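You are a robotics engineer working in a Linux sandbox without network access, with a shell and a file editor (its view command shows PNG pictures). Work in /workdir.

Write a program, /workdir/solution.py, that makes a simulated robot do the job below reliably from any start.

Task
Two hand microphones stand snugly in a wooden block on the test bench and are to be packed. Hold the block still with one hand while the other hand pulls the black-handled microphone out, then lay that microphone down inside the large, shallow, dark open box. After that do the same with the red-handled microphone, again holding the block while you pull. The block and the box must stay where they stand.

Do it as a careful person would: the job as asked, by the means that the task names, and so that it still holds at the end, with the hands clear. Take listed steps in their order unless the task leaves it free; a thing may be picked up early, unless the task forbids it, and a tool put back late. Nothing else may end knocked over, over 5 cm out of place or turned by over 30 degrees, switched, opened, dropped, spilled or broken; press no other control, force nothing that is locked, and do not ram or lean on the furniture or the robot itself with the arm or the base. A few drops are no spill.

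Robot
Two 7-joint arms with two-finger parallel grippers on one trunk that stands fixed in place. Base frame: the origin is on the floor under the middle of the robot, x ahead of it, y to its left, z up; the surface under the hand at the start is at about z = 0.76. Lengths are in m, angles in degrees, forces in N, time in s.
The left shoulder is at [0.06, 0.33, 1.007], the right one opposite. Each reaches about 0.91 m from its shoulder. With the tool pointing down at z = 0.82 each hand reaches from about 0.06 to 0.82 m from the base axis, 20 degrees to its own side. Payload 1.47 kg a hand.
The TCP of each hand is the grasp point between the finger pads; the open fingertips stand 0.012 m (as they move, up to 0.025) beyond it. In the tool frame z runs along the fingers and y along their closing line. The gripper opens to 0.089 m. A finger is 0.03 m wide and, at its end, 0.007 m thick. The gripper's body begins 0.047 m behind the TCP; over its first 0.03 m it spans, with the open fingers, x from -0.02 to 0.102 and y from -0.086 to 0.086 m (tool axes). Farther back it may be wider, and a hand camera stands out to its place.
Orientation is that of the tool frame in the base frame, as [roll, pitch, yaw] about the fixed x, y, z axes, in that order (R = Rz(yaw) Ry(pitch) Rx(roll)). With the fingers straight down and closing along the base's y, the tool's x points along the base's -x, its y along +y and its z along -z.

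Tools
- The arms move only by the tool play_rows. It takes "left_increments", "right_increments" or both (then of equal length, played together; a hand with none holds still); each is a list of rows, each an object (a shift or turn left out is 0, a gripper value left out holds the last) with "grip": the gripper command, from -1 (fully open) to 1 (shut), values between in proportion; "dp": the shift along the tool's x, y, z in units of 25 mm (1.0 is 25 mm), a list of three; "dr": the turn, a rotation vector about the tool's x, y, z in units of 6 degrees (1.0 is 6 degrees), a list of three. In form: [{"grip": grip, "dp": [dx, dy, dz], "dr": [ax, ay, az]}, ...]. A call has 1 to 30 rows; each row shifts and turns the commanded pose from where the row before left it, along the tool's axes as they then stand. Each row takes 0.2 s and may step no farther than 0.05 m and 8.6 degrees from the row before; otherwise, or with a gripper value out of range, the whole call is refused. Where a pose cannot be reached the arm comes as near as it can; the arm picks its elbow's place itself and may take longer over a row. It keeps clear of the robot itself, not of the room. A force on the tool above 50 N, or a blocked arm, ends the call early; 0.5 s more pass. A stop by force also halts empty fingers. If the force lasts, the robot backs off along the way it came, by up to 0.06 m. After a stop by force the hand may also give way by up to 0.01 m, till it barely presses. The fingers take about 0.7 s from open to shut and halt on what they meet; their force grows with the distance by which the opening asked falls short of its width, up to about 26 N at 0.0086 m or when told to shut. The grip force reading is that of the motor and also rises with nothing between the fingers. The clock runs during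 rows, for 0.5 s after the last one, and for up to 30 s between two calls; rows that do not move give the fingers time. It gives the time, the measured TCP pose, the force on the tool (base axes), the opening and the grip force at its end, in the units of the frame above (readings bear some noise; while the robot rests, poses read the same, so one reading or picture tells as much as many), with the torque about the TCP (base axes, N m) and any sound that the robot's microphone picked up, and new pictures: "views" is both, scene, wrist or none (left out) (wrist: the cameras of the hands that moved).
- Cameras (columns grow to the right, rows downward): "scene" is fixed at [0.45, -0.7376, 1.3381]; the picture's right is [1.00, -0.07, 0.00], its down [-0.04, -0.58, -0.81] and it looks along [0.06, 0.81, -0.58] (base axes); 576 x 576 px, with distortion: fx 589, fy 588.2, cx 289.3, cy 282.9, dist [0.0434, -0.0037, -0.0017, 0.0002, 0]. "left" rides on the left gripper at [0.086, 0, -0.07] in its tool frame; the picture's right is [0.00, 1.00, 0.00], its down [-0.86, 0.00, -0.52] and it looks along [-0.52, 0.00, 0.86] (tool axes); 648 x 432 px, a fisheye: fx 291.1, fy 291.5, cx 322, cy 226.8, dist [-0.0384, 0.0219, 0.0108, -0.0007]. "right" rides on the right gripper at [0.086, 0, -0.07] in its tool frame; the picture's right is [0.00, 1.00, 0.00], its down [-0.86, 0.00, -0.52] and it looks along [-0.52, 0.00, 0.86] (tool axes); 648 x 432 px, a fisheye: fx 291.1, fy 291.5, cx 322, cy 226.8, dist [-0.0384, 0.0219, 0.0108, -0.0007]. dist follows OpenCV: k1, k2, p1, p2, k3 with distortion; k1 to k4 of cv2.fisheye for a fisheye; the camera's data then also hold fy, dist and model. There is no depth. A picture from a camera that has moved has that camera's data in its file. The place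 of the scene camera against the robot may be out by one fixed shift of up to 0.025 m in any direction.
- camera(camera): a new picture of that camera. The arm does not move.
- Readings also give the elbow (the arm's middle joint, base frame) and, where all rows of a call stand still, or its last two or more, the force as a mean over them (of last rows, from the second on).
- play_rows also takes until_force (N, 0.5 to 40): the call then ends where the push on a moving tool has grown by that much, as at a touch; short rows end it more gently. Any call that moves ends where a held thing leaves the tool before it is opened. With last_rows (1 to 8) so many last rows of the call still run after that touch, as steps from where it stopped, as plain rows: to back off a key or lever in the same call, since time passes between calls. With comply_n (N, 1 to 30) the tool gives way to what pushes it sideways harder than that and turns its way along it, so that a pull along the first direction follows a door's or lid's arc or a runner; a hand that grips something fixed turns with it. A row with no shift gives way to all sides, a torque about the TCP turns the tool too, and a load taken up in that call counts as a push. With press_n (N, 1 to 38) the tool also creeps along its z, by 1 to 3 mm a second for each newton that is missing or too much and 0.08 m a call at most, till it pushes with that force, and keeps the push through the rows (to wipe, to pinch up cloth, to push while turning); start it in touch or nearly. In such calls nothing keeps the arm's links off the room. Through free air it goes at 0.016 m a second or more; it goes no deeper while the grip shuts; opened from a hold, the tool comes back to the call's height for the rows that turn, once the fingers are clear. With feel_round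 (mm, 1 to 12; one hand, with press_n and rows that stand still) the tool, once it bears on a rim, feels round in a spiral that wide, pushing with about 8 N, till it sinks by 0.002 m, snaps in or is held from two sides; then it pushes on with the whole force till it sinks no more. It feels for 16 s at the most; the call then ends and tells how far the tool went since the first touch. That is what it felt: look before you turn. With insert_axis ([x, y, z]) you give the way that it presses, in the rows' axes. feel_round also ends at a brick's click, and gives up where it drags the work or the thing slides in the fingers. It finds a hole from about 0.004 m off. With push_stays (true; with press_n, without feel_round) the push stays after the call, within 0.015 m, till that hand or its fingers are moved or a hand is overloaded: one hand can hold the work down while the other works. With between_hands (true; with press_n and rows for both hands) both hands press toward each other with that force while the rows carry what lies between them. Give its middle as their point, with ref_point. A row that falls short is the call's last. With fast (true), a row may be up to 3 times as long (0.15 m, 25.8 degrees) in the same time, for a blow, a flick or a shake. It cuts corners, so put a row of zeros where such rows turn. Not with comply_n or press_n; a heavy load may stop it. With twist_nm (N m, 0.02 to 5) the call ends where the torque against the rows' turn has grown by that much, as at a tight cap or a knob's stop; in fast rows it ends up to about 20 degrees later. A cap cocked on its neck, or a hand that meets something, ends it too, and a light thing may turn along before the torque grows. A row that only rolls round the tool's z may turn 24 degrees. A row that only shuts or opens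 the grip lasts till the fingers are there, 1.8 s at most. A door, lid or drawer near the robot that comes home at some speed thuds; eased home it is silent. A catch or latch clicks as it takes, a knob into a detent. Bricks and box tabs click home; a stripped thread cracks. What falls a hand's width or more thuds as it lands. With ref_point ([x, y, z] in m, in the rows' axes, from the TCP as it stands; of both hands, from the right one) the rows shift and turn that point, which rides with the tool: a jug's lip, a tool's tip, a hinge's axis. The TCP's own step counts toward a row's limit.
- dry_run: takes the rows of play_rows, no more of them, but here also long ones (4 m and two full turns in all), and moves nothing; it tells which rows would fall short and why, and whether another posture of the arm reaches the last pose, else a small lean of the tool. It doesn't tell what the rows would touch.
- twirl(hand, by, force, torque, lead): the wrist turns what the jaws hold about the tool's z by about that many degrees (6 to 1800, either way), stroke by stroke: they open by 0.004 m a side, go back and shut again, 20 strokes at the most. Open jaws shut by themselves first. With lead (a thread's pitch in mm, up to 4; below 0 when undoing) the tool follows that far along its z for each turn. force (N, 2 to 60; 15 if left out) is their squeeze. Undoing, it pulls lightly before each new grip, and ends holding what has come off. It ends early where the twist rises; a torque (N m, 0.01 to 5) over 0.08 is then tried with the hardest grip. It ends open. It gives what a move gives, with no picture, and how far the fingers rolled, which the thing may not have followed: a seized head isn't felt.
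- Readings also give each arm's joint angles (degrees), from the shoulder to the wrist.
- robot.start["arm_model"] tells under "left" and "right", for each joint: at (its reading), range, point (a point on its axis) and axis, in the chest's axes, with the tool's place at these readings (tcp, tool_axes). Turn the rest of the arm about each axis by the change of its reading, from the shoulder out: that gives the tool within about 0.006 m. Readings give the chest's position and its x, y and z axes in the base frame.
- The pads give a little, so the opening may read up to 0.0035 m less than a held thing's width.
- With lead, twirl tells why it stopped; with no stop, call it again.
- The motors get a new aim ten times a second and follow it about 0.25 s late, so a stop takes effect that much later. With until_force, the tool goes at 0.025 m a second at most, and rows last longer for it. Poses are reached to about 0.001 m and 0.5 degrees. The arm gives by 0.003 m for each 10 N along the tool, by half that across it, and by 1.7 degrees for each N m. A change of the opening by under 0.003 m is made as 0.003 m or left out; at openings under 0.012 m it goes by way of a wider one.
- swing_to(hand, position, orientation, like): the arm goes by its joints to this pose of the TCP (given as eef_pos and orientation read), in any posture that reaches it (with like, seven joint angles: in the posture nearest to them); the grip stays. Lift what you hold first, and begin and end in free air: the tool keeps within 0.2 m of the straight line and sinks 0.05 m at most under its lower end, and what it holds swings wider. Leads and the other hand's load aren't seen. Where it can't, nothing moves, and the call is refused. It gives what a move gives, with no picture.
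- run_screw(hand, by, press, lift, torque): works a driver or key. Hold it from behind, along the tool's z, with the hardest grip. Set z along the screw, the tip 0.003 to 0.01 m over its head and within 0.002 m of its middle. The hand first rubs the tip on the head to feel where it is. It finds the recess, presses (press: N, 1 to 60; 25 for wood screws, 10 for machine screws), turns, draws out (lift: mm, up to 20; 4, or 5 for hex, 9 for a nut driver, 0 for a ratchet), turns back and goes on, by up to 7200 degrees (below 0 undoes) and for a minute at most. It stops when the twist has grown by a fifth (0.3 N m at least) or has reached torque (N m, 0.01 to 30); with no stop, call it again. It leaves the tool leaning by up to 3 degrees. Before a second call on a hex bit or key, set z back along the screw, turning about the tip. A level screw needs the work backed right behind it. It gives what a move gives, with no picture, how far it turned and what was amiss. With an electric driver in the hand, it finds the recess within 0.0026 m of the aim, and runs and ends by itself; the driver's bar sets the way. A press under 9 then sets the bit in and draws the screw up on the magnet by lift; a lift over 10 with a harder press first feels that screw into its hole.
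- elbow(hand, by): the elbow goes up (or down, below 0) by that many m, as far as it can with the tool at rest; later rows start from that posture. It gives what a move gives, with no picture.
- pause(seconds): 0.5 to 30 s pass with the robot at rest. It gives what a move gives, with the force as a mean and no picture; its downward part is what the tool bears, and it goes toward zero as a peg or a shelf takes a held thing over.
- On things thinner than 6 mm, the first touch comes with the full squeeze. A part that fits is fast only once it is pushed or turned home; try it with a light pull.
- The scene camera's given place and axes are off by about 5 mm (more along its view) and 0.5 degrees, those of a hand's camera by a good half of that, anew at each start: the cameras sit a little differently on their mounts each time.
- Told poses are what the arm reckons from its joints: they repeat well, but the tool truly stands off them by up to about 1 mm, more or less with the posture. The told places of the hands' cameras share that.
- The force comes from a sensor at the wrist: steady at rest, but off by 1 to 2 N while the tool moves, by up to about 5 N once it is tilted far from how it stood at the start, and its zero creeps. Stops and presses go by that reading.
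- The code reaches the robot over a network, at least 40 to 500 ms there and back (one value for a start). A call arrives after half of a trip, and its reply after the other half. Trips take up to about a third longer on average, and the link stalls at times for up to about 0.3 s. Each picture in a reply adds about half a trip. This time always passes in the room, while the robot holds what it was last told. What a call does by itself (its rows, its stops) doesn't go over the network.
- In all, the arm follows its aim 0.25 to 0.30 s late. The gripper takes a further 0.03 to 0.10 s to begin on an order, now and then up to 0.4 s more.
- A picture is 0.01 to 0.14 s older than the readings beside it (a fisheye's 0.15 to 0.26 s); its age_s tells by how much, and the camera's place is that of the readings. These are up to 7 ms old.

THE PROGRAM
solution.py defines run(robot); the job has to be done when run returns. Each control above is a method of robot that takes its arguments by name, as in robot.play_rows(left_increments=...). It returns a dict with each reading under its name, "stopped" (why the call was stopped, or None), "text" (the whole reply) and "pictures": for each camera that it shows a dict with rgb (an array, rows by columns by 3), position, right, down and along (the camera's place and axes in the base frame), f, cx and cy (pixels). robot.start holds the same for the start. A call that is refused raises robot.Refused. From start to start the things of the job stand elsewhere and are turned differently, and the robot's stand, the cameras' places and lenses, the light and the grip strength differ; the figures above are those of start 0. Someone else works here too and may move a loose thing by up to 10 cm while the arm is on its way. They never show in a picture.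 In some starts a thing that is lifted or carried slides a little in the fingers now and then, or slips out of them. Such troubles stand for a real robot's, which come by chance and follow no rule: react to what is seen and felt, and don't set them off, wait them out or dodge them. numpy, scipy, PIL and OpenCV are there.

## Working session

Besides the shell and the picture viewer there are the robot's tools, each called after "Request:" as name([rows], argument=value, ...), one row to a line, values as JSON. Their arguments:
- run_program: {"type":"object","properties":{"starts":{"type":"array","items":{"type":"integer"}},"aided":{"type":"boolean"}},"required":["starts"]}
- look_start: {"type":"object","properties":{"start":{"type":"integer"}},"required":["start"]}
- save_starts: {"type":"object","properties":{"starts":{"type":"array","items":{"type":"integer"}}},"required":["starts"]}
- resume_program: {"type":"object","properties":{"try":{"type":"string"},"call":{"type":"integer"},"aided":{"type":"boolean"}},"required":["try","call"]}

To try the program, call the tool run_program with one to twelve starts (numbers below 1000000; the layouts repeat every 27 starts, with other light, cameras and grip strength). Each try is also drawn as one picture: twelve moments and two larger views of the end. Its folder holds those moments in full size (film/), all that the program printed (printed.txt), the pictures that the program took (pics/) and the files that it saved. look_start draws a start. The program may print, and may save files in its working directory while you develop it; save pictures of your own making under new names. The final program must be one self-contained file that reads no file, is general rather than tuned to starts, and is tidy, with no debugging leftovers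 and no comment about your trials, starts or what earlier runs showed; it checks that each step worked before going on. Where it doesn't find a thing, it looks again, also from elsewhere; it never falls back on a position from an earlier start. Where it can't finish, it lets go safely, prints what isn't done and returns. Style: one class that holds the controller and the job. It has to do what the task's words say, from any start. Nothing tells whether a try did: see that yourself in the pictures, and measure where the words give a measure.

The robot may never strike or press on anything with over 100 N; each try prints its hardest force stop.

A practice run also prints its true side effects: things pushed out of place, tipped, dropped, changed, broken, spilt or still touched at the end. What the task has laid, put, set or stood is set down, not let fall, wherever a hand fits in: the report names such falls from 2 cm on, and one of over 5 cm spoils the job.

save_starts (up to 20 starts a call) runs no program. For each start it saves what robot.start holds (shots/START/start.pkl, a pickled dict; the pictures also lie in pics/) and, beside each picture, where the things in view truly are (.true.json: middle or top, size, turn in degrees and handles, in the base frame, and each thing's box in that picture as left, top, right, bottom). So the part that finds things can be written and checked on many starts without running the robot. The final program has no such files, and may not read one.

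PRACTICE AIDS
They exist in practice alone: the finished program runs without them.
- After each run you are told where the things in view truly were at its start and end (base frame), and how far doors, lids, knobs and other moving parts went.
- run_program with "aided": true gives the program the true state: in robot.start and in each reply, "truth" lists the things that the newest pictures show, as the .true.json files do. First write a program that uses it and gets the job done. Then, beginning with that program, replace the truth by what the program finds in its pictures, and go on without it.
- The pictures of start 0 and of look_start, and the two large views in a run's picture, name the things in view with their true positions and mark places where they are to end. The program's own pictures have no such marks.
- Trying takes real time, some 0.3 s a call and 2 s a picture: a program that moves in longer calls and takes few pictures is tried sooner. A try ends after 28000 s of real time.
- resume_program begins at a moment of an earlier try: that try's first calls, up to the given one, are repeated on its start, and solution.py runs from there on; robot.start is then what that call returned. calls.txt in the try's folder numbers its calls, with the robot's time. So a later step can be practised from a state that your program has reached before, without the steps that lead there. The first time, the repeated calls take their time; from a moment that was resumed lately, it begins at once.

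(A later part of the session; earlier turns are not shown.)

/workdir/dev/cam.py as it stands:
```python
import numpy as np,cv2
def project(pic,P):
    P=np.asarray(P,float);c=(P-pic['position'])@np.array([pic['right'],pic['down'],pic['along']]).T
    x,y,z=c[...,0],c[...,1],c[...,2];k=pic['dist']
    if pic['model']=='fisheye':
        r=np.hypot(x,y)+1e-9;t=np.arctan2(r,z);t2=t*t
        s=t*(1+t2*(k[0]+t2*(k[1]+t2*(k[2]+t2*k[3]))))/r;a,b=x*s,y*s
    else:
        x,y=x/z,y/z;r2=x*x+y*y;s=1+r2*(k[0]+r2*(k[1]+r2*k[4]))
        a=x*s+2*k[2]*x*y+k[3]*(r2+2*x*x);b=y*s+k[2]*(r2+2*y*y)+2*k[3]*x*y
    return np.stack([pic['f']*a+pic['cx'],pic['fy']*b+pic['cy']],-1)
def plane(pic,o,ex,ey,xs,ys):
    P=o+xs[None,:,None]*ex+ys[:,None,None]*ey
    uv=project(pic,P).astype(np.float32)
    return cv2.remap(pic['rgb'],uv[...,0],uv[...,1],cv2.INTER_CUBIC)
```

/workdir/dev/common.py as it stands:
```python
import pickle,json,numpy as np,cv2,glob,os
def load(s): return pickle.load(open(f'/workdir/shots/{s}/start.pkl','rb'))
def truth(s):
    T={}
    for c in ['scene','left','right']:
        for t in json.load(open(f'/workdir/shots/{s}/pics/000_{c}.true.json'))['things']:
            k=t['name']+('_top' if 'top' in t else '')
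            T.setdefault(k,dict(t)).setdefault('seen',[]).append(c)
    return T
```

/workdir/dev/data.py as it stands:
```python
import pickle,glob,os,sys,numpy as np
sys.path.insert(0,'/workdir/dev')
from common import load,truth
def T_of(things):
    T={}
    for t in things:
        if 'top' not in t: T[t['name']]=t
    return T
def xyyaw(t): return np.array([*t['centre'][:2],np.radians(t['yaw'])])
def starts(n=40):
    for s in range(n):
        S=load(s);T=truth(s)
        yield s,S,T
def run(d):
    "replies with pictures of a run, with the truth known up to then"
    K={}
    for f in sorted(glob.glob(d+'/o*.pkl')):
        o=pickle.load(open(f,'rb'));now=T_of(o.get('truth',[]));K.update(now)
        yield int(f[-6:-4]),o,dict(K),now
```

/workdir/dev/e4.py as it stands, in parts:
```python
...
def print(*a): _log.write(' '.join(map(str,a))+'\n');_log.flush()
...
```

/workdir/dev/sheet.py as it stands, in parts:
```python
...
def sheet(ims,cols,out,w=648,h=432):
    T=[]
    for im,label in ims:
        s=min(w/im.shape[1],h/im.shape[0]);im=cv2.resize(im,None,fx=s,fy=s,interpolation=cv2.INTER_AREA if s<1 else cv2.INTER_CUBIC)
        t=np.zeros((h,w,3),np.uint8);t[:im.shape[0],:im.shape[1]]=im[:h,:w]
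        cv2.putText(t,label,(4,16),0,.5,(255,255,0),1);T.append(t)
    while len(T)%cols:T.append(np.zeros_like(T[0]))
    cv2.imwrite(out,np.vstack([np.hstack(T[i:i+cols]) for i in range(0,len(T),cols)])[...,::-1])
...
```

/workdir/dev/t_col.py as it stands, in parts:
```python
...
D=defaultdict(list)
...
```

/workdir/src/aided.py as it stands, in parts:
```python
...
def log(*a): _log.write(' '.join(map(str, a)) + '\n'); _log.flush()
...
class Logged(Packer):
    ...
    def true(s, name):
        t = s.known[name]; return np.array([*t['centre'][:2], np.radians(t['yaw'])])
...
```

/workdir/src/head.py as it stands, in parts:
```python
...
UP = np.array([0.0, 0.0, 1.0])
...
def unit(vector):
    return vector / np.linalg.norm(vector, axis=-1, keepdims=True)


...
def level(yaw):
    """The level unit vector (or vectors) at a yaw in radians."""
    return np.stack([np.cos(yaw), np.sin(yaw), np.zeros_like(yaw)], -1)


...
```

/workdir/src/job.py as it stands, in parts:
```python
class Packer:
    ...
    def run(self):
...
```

View /workdir/view/sheet.png

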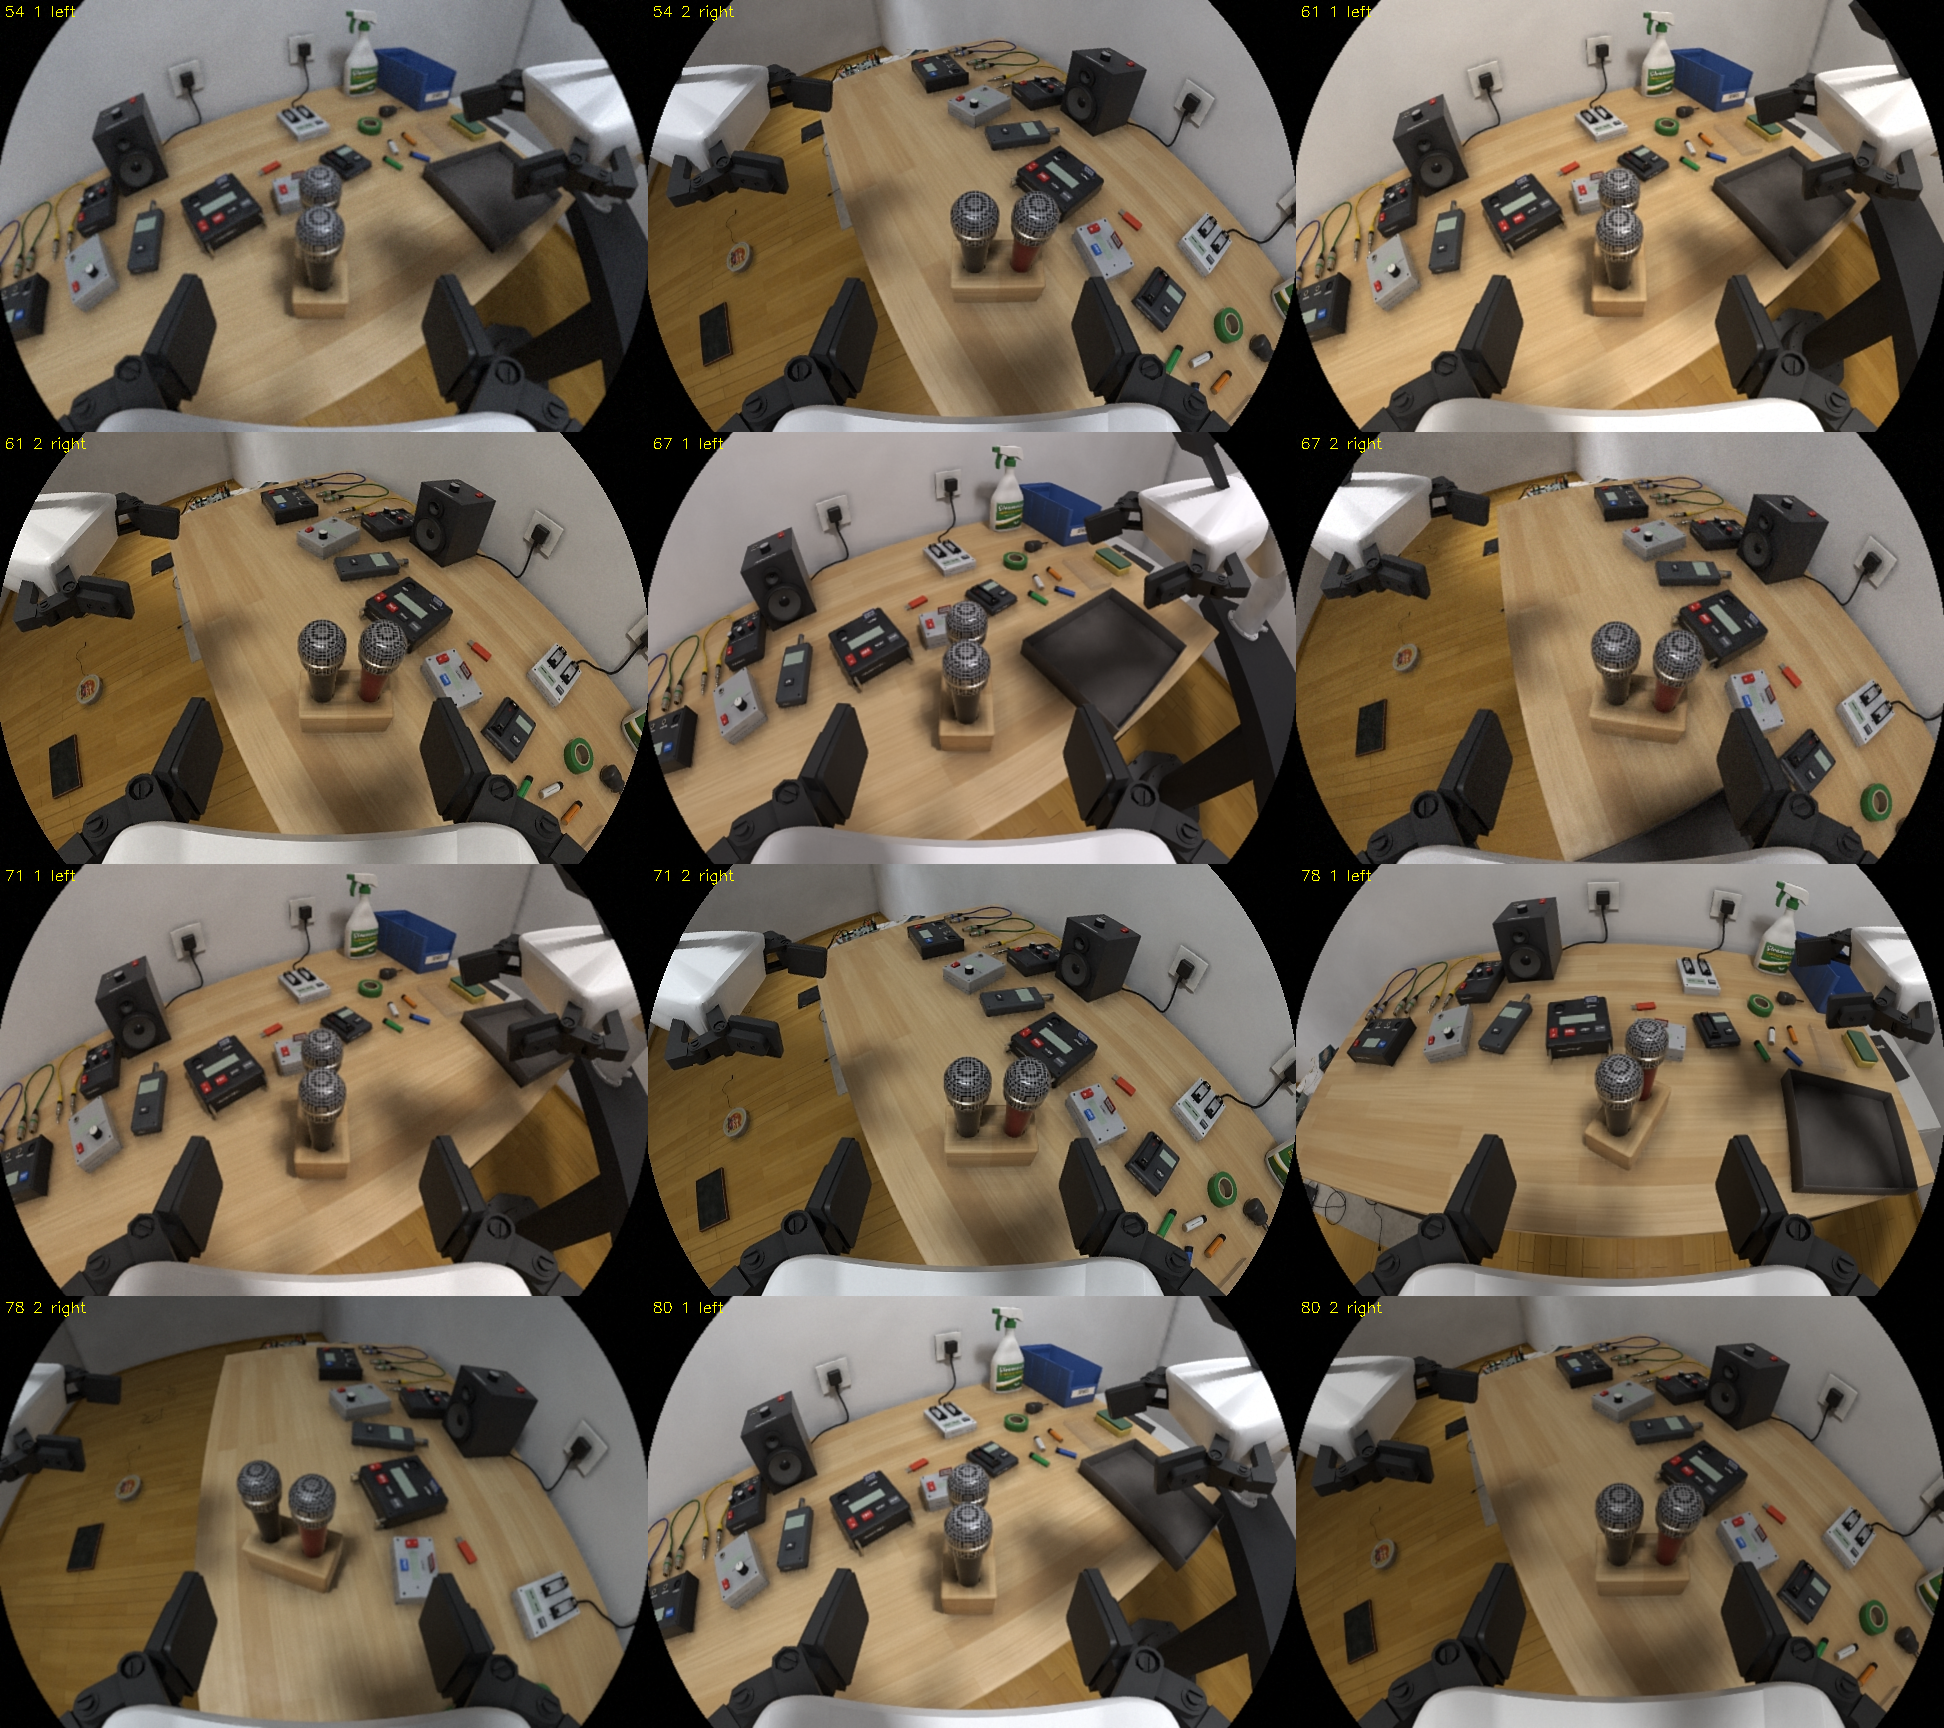

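```bash
cd /workdir; python3 dev/t_col.py
python3 - <<'EOF'
import sys;sys.path.insert(0,'/workdir/dev')
from data import *;from sheet import sheet
ims=[]
for s in (1,5,17,26):
    S=load(s)
    for c in('scene','left','right'): ims.append((S['pictures'][c]['rgb'],f'{s} {c}'))
sheet(ims,3,'/workdir/view/sheet.png',648,500)
EOF
```

```text
Traceback (most recent call last):
  File "/workdir/dev/t_col.py", line 36, in <module>
    v=samp(S['pictures']['scene'],[C+[a,e,0] for a,e in((-.08,-.1),(-.05,-.12),(.1,.15),(.12,.18),(.15,.22))]);D['bench_scene'].append(np.r_[np.log((v[0]+4)/(v[1]+4)),np.log((v[1]+4)/(v[2]+4)),v.mean()])
                                                                                                                                                     ~^^^
TypeError: 'NoneType' object is not subscriptable
```

View /workdir/view/sheet.png

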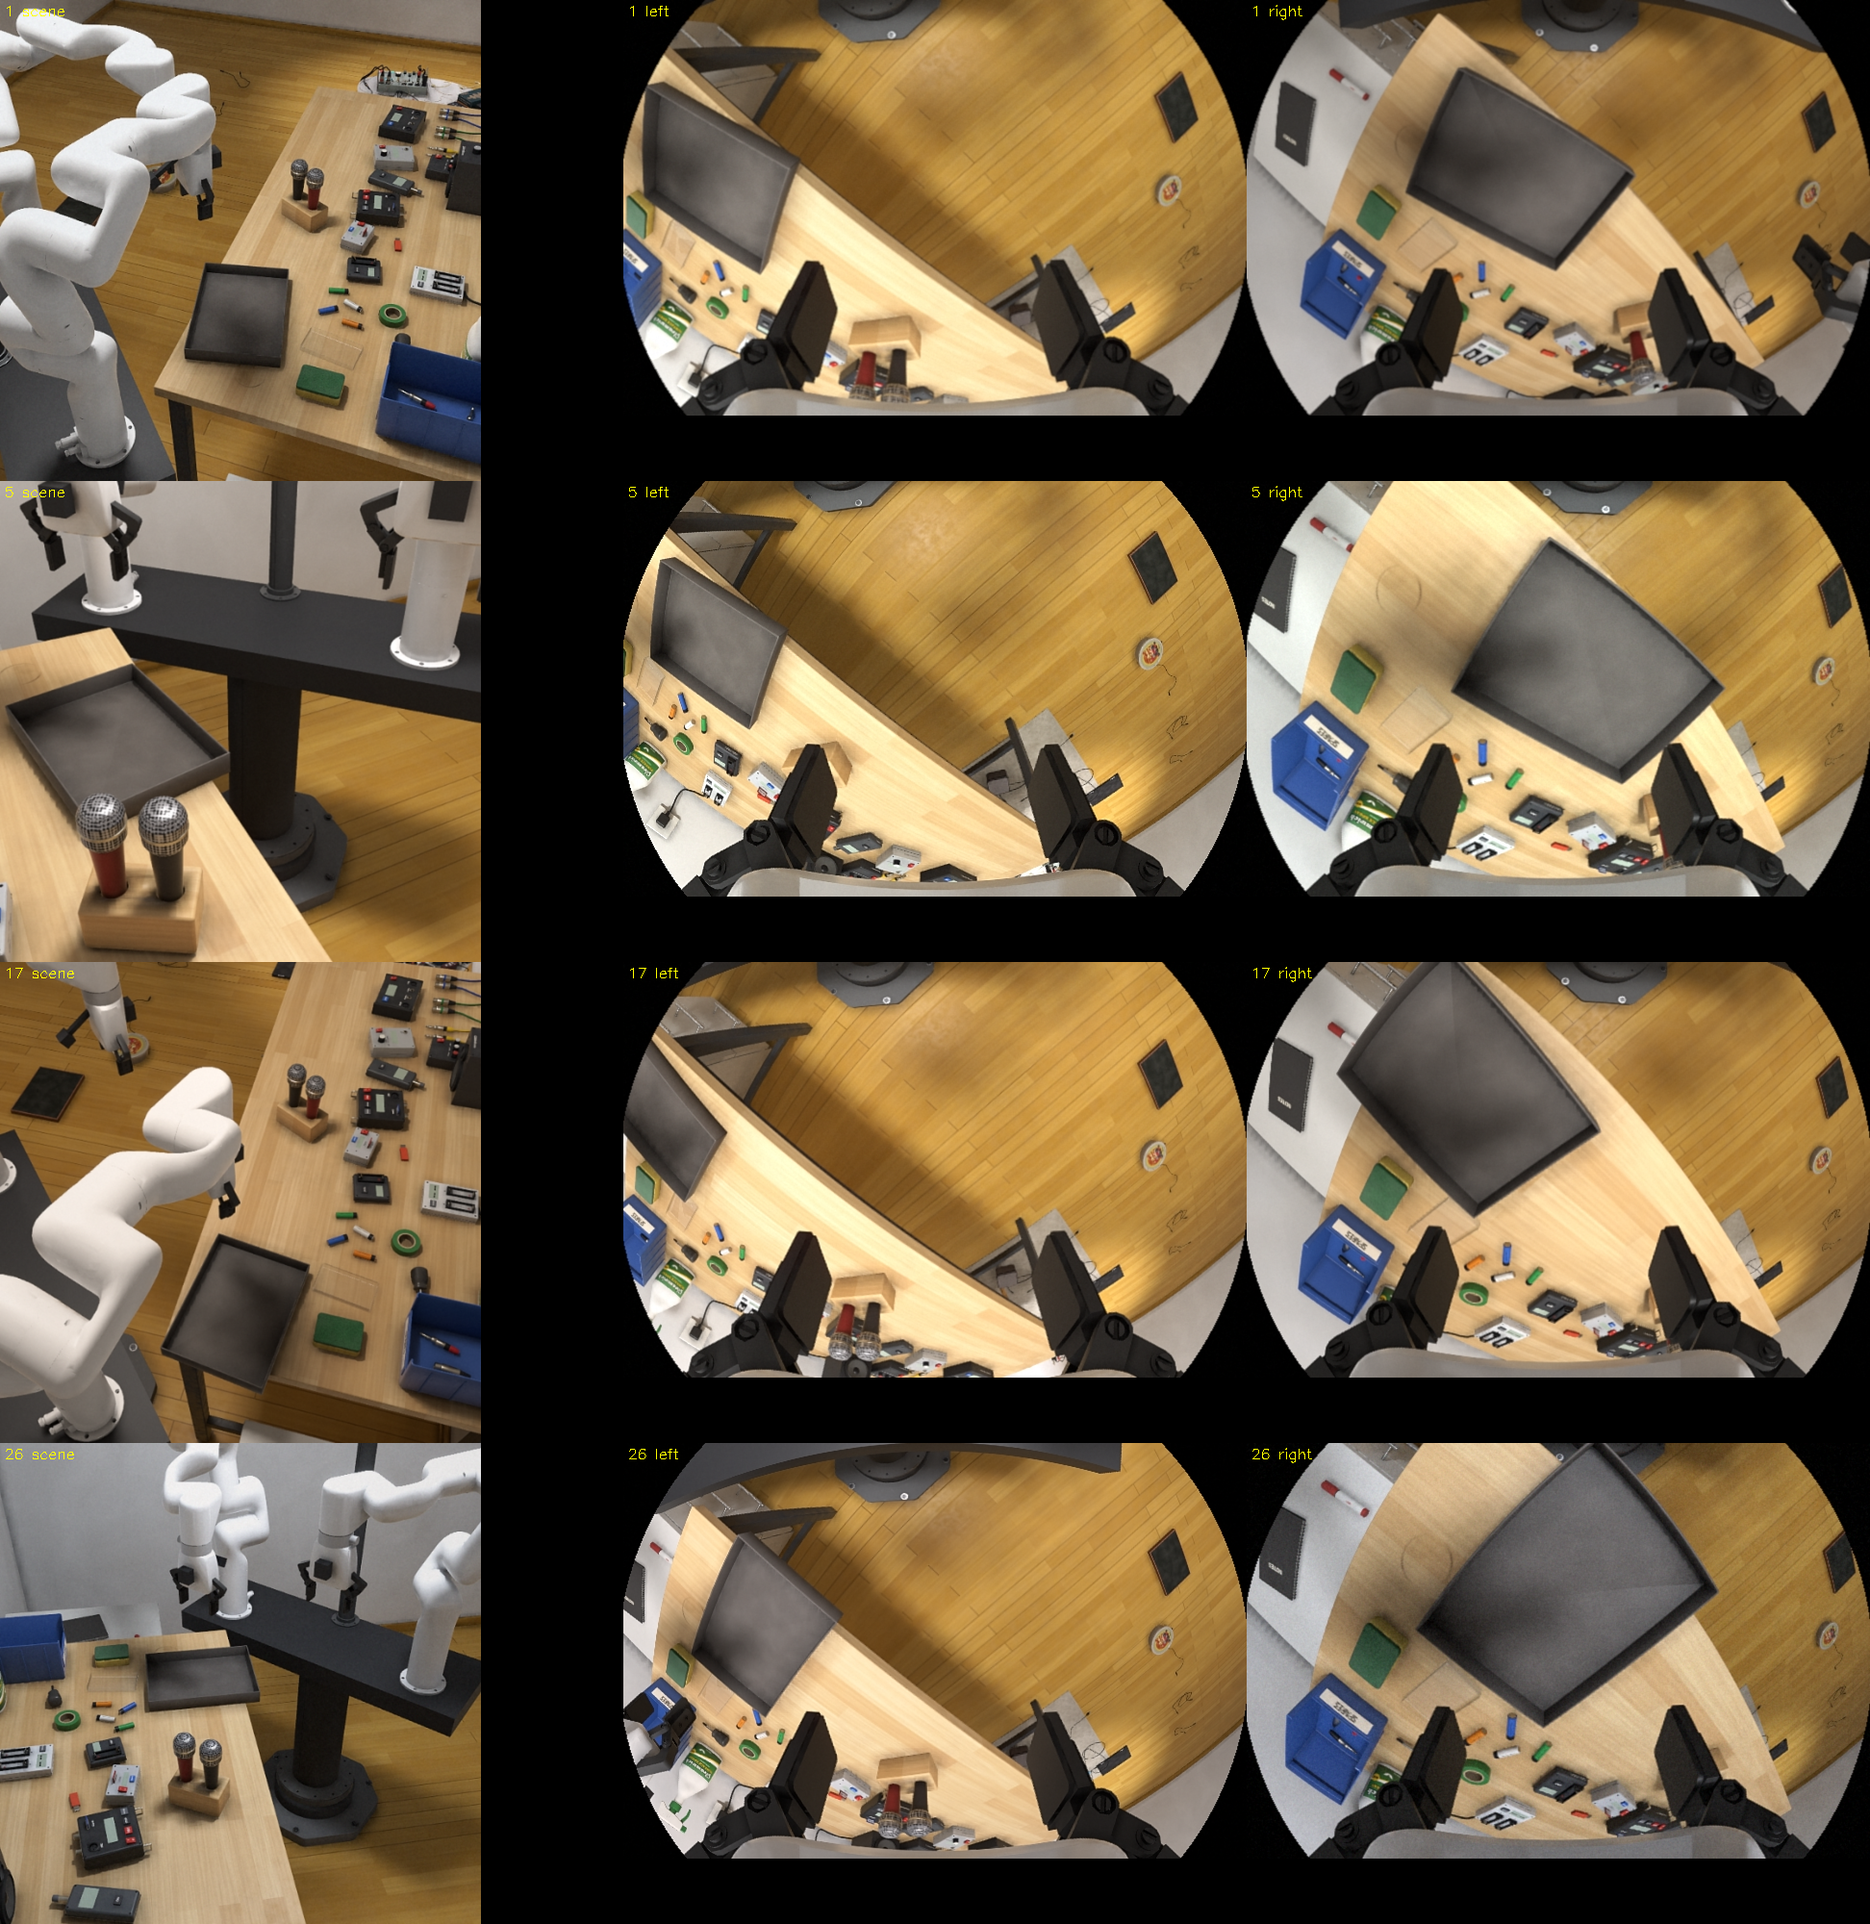

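```bash
cd /workdir; python3 - <<'EOF'
s=open('dev/t_col.py').read()
s=s.replace("(.15,.22))]);D['bench_scene'].append(np.r_[np.log((v[0]+4)/(v[1]+4)),np.log((v[1]+4)/(v[2]+4)),v.mean()])","""(.15,.22))])
    f=lambda v:np.r_[np.log((v[0]+4)/(v[1]+4)),np.log((v[1]+4)/(v[2]+4)),v.mean()]
    if v is not None:D['bench_scene'].append(f(v))
    for k in('red','black'):
        m=np.array(T[k+' hand microphone']['centre']);p=S['pictures']['scene']
        for t in __import__('json').load(open(f'shots/{s}/pics/000_scene.true.json'))['things']:
            if t['name']==k+' hand microphone':
                l,tp,r,bt=t['box'];im=p['rgb'][int(tp+.55*(bt-tp)):int(tp+.65*(bt-tp)),int(l+.42*(r-l)):int(l+.58*(r-l))+1]
                D[k+'_scene'].append(f(np.median(im.reshape(-1,3),0)))""")
open('dev/t_col.py','w').write(s)
EOF
python3 dev/t_col.py
```

```text
bench        36 [-0.08  0.02  0.14  0.19  0.2 ] [-0.04  0.04  0.27  0.32  0.33] [ 19.73  34.58 114.22 153.13 167.75]
blocktop     36 [0.09 0.13 0.19 0.21 0.24] [0.25 0.28 0.33 0.36 0.38] [ 87.86 103.69 122.54 146.05 148.53]
box          12 [0.01 0.02 0.06 0.09 0.1 ] [-0.    0.01  0.04  0.08  0.13] [23.92 44.18 55.7  68.13 73.71]
head         36 [-0.08 -0.05  0.    0.04  0.05] [-0.08 -0.07 -0.03  0.01  0.03] [ 60.3   70.27  90.97 113.49 128.7 ]
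red          22 [0.55 0.65 0.75 0.89 0.92] [0.14 0.17 0.28 0.34 0.39] [26.02 33.72 40.72 47.54 50.37]
black        22 [0.07 0.09 0.17 0.2  0.22] [0.11 0.14 0.22 0.28 0.32] [17.31 24.06 35.54 41.34 49.46]
box_scene    40 [-0.04  0.01  0.05  0.08  0.12] [-0.03 -0.    0.03  0.07  0.1 ] [ 55.53  75.07  96.28 109.71 126.11]
box_right    40 [-0.05  0.03  0.05  0.09  0.14] [-0.02 -0.    0.03  0.06  0.1 ] [ 63.15  80.77 102.2  117.57 127.74]
bench_scene  30 [-0.02  0.03  0.16  0.2   0.24] [-0.06  0.01  0.27  0.36  0.44] [ 38.7   71.48 138.72 170.22 193.06]
red_scene    40 [0.69 0.78 0.87 0.96 0.97] [0.15 0.18 0.24 0.31 0.37] [32.   34.63 43.   48.08 53.67]
black_scene  40 [0.12 0.14 0.2  0.23 0.28] [0.17 0.21 0.26 0.33 0.43] [16.   19.9  24.58 31.67 42.  ]
```

```bash
cd /workdir; cat > src/vision.py <<'EOF'


def ramp(value, zero, one):
    return np.clip((value - zero) / (one - zero), 0, 1)


def blur(image, sigma):
    return cv2.GaussianBlur(image, (0, 0), sigma)


def project(view, points):
    """The pixels (column, row) at which a picture shows points."""
    x, y, z = np.moveaxis((points - view["position"]) @ view["axes"], -1, 0)
    k = view["dist"]
    if view["model"] == "fisheye":
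        r = np.hypot(x, y) + 1e-9
        angle = np.minimum(np.arctan2(r, z), 1.5)
        scale = angle / r * np.polyval([k[3], k[2], k[1], k[0], 1], angle ** 2)
        a, b = x * scale, y * scale
    else:
        x, y = x / np.maximum(z, 1e-3), y / np.maximum(z, 1e-3)
        r2 = np.minimum(x * x + y * y, 1.5)
        scale = np.polyval([k[4], k[1], k[0], 1], r2)
        a = x * scale + 2 * k[2] * x * y + k[3] * (r2 + 2 * x * x)
        b = y * scale + 2 * k[3] * x * y + k[2] * (r2 + 2 * y * y)
    return np.stack([view["f"] * a + view["cx"], view["fy"] * b + view["cy"]], -1)


def sample(image, pixels):
    """An image's values at pixels; 0 outside it."""
    flat = pixels.reshape(-1, 2).astype(np.float32)
    padded = np.resize(flat, (len(flat) // 1024 + 1, 1024, 2))
    values = cv2.remap(image, padded, None, cv2.INTER_LINEAR)
    return values.reshape(-1, *image.shape[2:])[:len(flat)].reshape(pixels.shape[:-1] + image.shape[2:])


def make_view(picture):
    """A picture's camera, with maps (0 to 1) of what each pixel looks like."""
    view = {key: picture[key] for key in ("model", "dist", "f", "fy", "cx", "cy")}
    view["position"] = np.array(picture["position"], float)
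    view["axes"] = np.column_stack([picture["right"], picture["down"], picture["along"]])
    rgb = picture["rgb"].astype(np.float32)
    logs = np.log(blur(rgb, 0.8) + 4)
    light = blur(rgb, 0.8).mean(2)
    redder, yellower = logs[..., 0] - logs[..., 1], logs[..., 1] - logs[..., 2]
    plain = ramp(blur(np.abs(redder) + np.abs(yellower), 1), 0.34, 0.2)
    fine = np.log(blur(rgb.mean(2), 0.6) + 12)
    view["red"] = ramp(redder - 0.5 * np.abs(yellower), 0.22, 0.42)
    view["black"] = ramp(light, 75, 40) * (1 - view["red"])
    view["wood"] = ramp(redder + yellower, 0.16, 0.3) * ramp(light, 35, 60) * (1 - view["red"])
    view["grey"] = plain * ramp(light, 190, 150)
    view["mesh"] = plain * ramp(cv2.medianBlur(blur(np.abs(fine - blur(fine, 2)), 1.5), 5), 0.02, 0.07)
    view["logs"] = logs
    return view
EOF
cat > dev/v.py <<'EOF'
import sys;sys.path.insert(0,'/workdir/dev')
from data import *;from sheet import sheet
exec(open('/workdir/src/head.py').read()+open('/workdir/src/vision.py').read())
np.set_printoptions(precision=3,suppress=True,linewidth=200)
def pic(d,i):
    o=pickle.load(open(f'/workdir/runs/{d}/o{i:02d}.pkl','rb'));return list(o['pictures'].values())[0]
EOF
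python3 - <<'EOF'
import sys;sys.path.insert(0,'/workdir/dev')
from v import *
ims=[]
for p in (load(1)['pictures']['scene'],pic('008_start54',1),pic('008_start78',2),pic('008_start54',16)):
    v=make_view(p);ims.append((p['rgb'],''))
    ims.append(((np.dstack([v['red'],v['wood'],v['black']])*255).astype(np.uint8),'red wood black'))
    ims.append(((np.dstack([v['mesh'],v['mesh'],v['grey']])*255).astype(np.uint8),'mesh grey'))
sheet(ims,3,'/workdir/view/sheet.png',540,380)
EOF
grep picture runs/008_start54/log.txt
```

```text
t=None picture 1 pull/check_block left
t=None picture 2 pull/check_block right
t=None picture 3 pull/hold_block/check_block left
t=None picture 4 pull/hold_block/check_block right
t=None picture 5 pull/check_block right
t=None picture 6 lay/check_box right
t=None picture 7 lay/check_box scene
t=None picture 8 lay/find_lying right
t=None picture 9 pull/check_block left
t=None picture 10 pull/check_block right
t=None picture 11 pull/hold_block/check_block left
t=None picture 12 pull/hold_block/check_block right
t=None picture 13 pull/check_block right
t=None picture 14 lay/check_box right
t=None picture 15 lay/check_box scene
t=None picture 16 lay/find_lying right
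```

View /workdir/view/sheet.png

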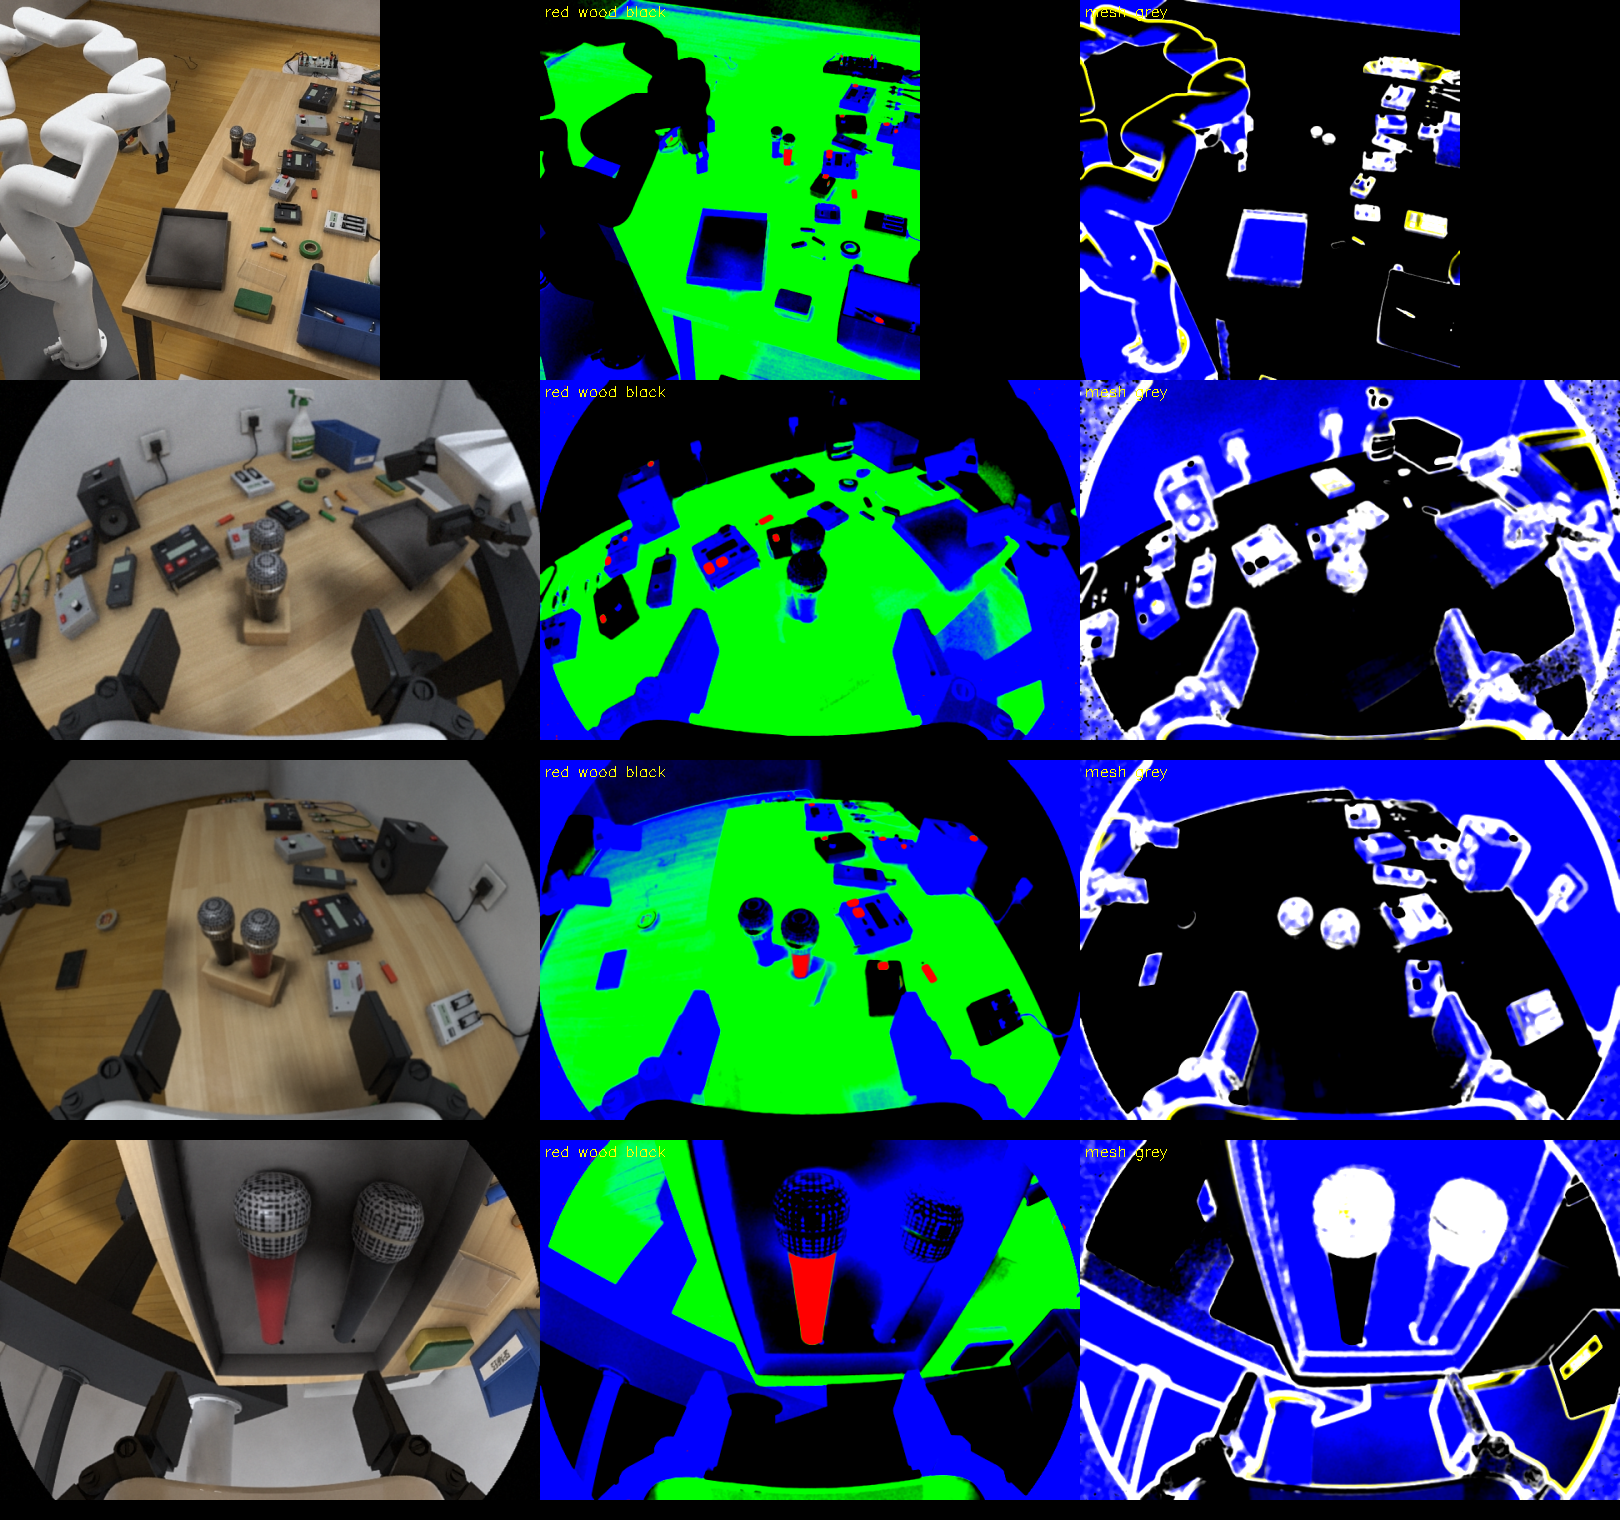

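```bash
cd /workdir; python3 - <<'EOF'
import sys;sys.path.insert(0,'/workdir/dev')
from v import *
ims=[]
for d in ('008_start54','008_start57','008_start61'):
    for i,o,K,now in run('runs/'+d):
        if i!=16: continue
        p=o['pictures']['right'];v=make_view(p);t=K['red hand microphone'];c=np.array(t['centre']);a=level(np.radians(t['yaw']+90.))
        if a@v['axes'][:,1]>0:a=-a
        a=unit(a+np.tan(np.radians(4.5))*UP);w=unit(np.cross(a,c+.05*a-v['position']))
        S=np.arange(-.1,.1,.0002);W=np.arange(-.035,.035,.0002)
        im=sample(p['rgb'],project(v,c+S[None,:,None]*a+W[:,None,None]*w));im=np.ascontiguousarray((255*(im/255.)**.7).astype(np.uint8))
        for s in np.arange(-.09,.1,.01): x=int((s+.1)/.0002);cv2.line(im,(x,0),(x,12),(255,255,0));cv2.putText(im,'%d'%round(s*1000),(x-10,25),0,.35,(255,255,0))
        for s in np.arange(-.03,.031,.005): y=int((s+.035)/.0002);cv2.line(im,(0,y),(10,y),(255,255,0));cv2.line(im,(990,y),(1000,y),(255,255,0))
        ims.append(im);print(t,(v['position']-c)@a,np.linalg.norm(np.cross(v['position']-c,a)))
cv2.imwrite('view/sheet.png',np.vstack(ims)[...,::-1])
EOF
```

```text
{'name': 'red hand microphone', 'centre': [0.438, -0.162, 0.783], 'size': [0.047, 0.047, 0.17], 'yaw': -48.0, 'tilt': 85, 'foot_top_z': [0.752, 0.814]} 0.13210832703865993 0.13675850952334354
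{'name': 'red hand microphone', 'centre': [0.513, -0.128, 0.783], 'size': [0.047, 0.047, 0.17], 'yaw': -38.0, 'tilt': 85, 'foot_top_z': [0.752, 0.814]} 0.13267232556566633 0.1360193149115148
{'name': 'red hand microphone', 'centre': [0.451, -0.057, 0.783], 'size': [0.047, 0.047, 0.17], 'yaw': -46.0, 'tilt': 85, 'foot_top_z': [0.752, 0.814]} 0.13048766800046796 0.13558000774376597
```

View /workdir/view/sheet.png

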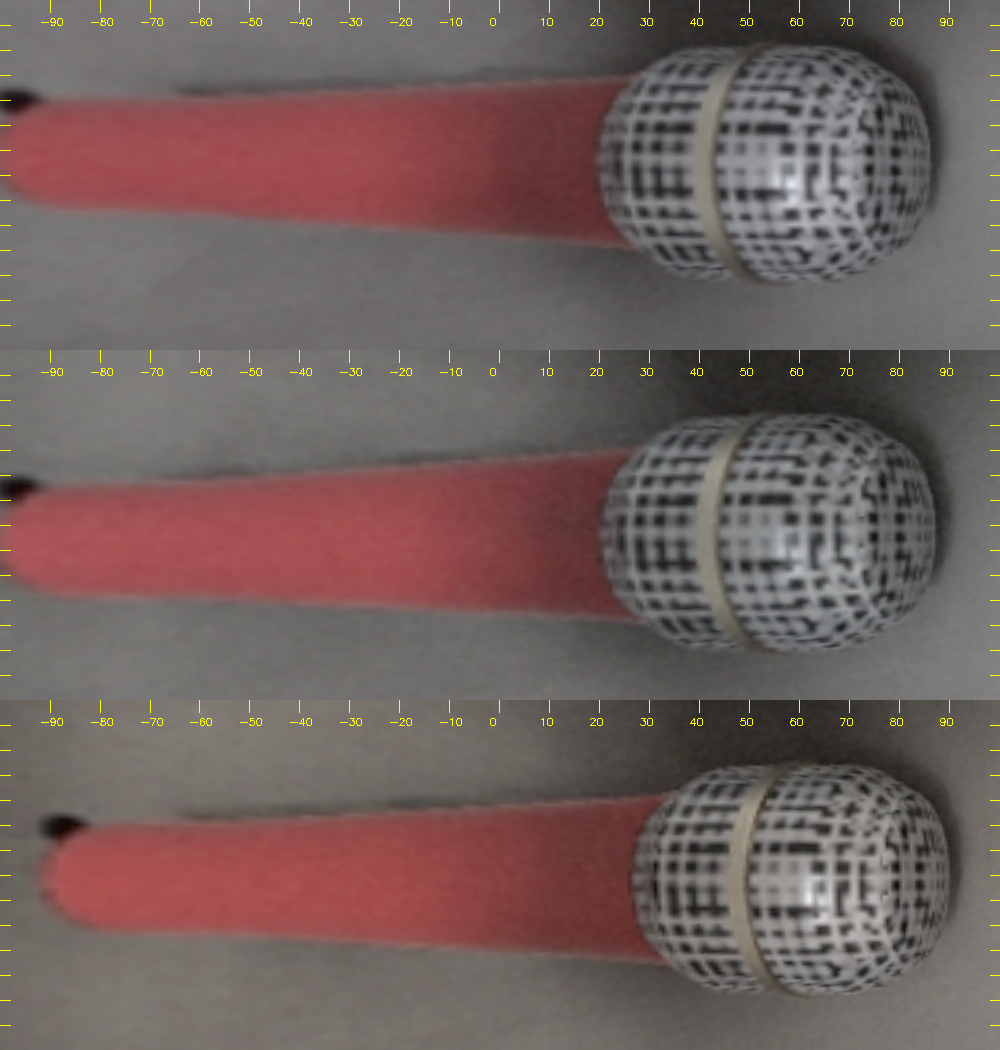

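```bash
cd /workdir; python3 - <<'EOF'
import sys;sys.path.insert(0,'/workdir/dev')
from v import *
ims=[]
for s in (1,5,17):
    S=load(s);p=S['pictures']['right'];v=make_view(p)
    R=Rotation.from_euler('xyz',S['right_orientation'],degrees=True).as_matrix();P=np.array(S['right_eef_pos']);w=S['right_opening']
    im=cv2.resize((255*(p['rgb']/255.)**.5).astype(np.uint8),None,fx=3,fy=3,interpolation=cv2.INTER_CUBIC)
    for sg in(-1,1):
        for x in (-.015,.015):
            for y in (0,.007,.014):
                for z in (.012,0,-.012,-.024):
                    uv=project(v,P+R@[x,sg*(w/2+y),z])*3+1
                    if x<0 and y>0: continue
                    cv2.circle(im,tuple(uv.round().astype(int)),2,[(255,0,0),(0,255,0),(0,0,255)][int(y/.007+.1)],-1)
    ims.append(np.hstack([im[780:1296,330:760],im[780:1296,1180:1610]]))
    print(np.round(R.T@(v['position']-P),4),v['cx'],v['cy'],v['f'])
cv2.imwrite('view/sheet.png',np.vstack(ims)[...,::-1])
# image circle
for s in (1,5,17):
    p=load(s)['pictures']['left'];g=blur(p['rgb'].max(2).astype(np.float32),1);ys,xs=np.nonzero(g>25);r=np.hypot(xs-p['cx'],ys-p['cy']);print(r.max(),np.hypot(xs-323.5,ys-215.5).max(),p['f'])
EOF
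```

```text
[ 0.086  0.    -0.069] 322.0 226.8 291.1
[ 0.087 -0.    -0.07 ] 322.0 226.8 291.1
[ 0.086  0.    -0.069] 322.0 226.8 291.1
330.3489670030769 338.1161043192116 291.1
330.20938811608613 337.5092591322496 291.1
330.20938811608613 337.9326856046926 291.1
```

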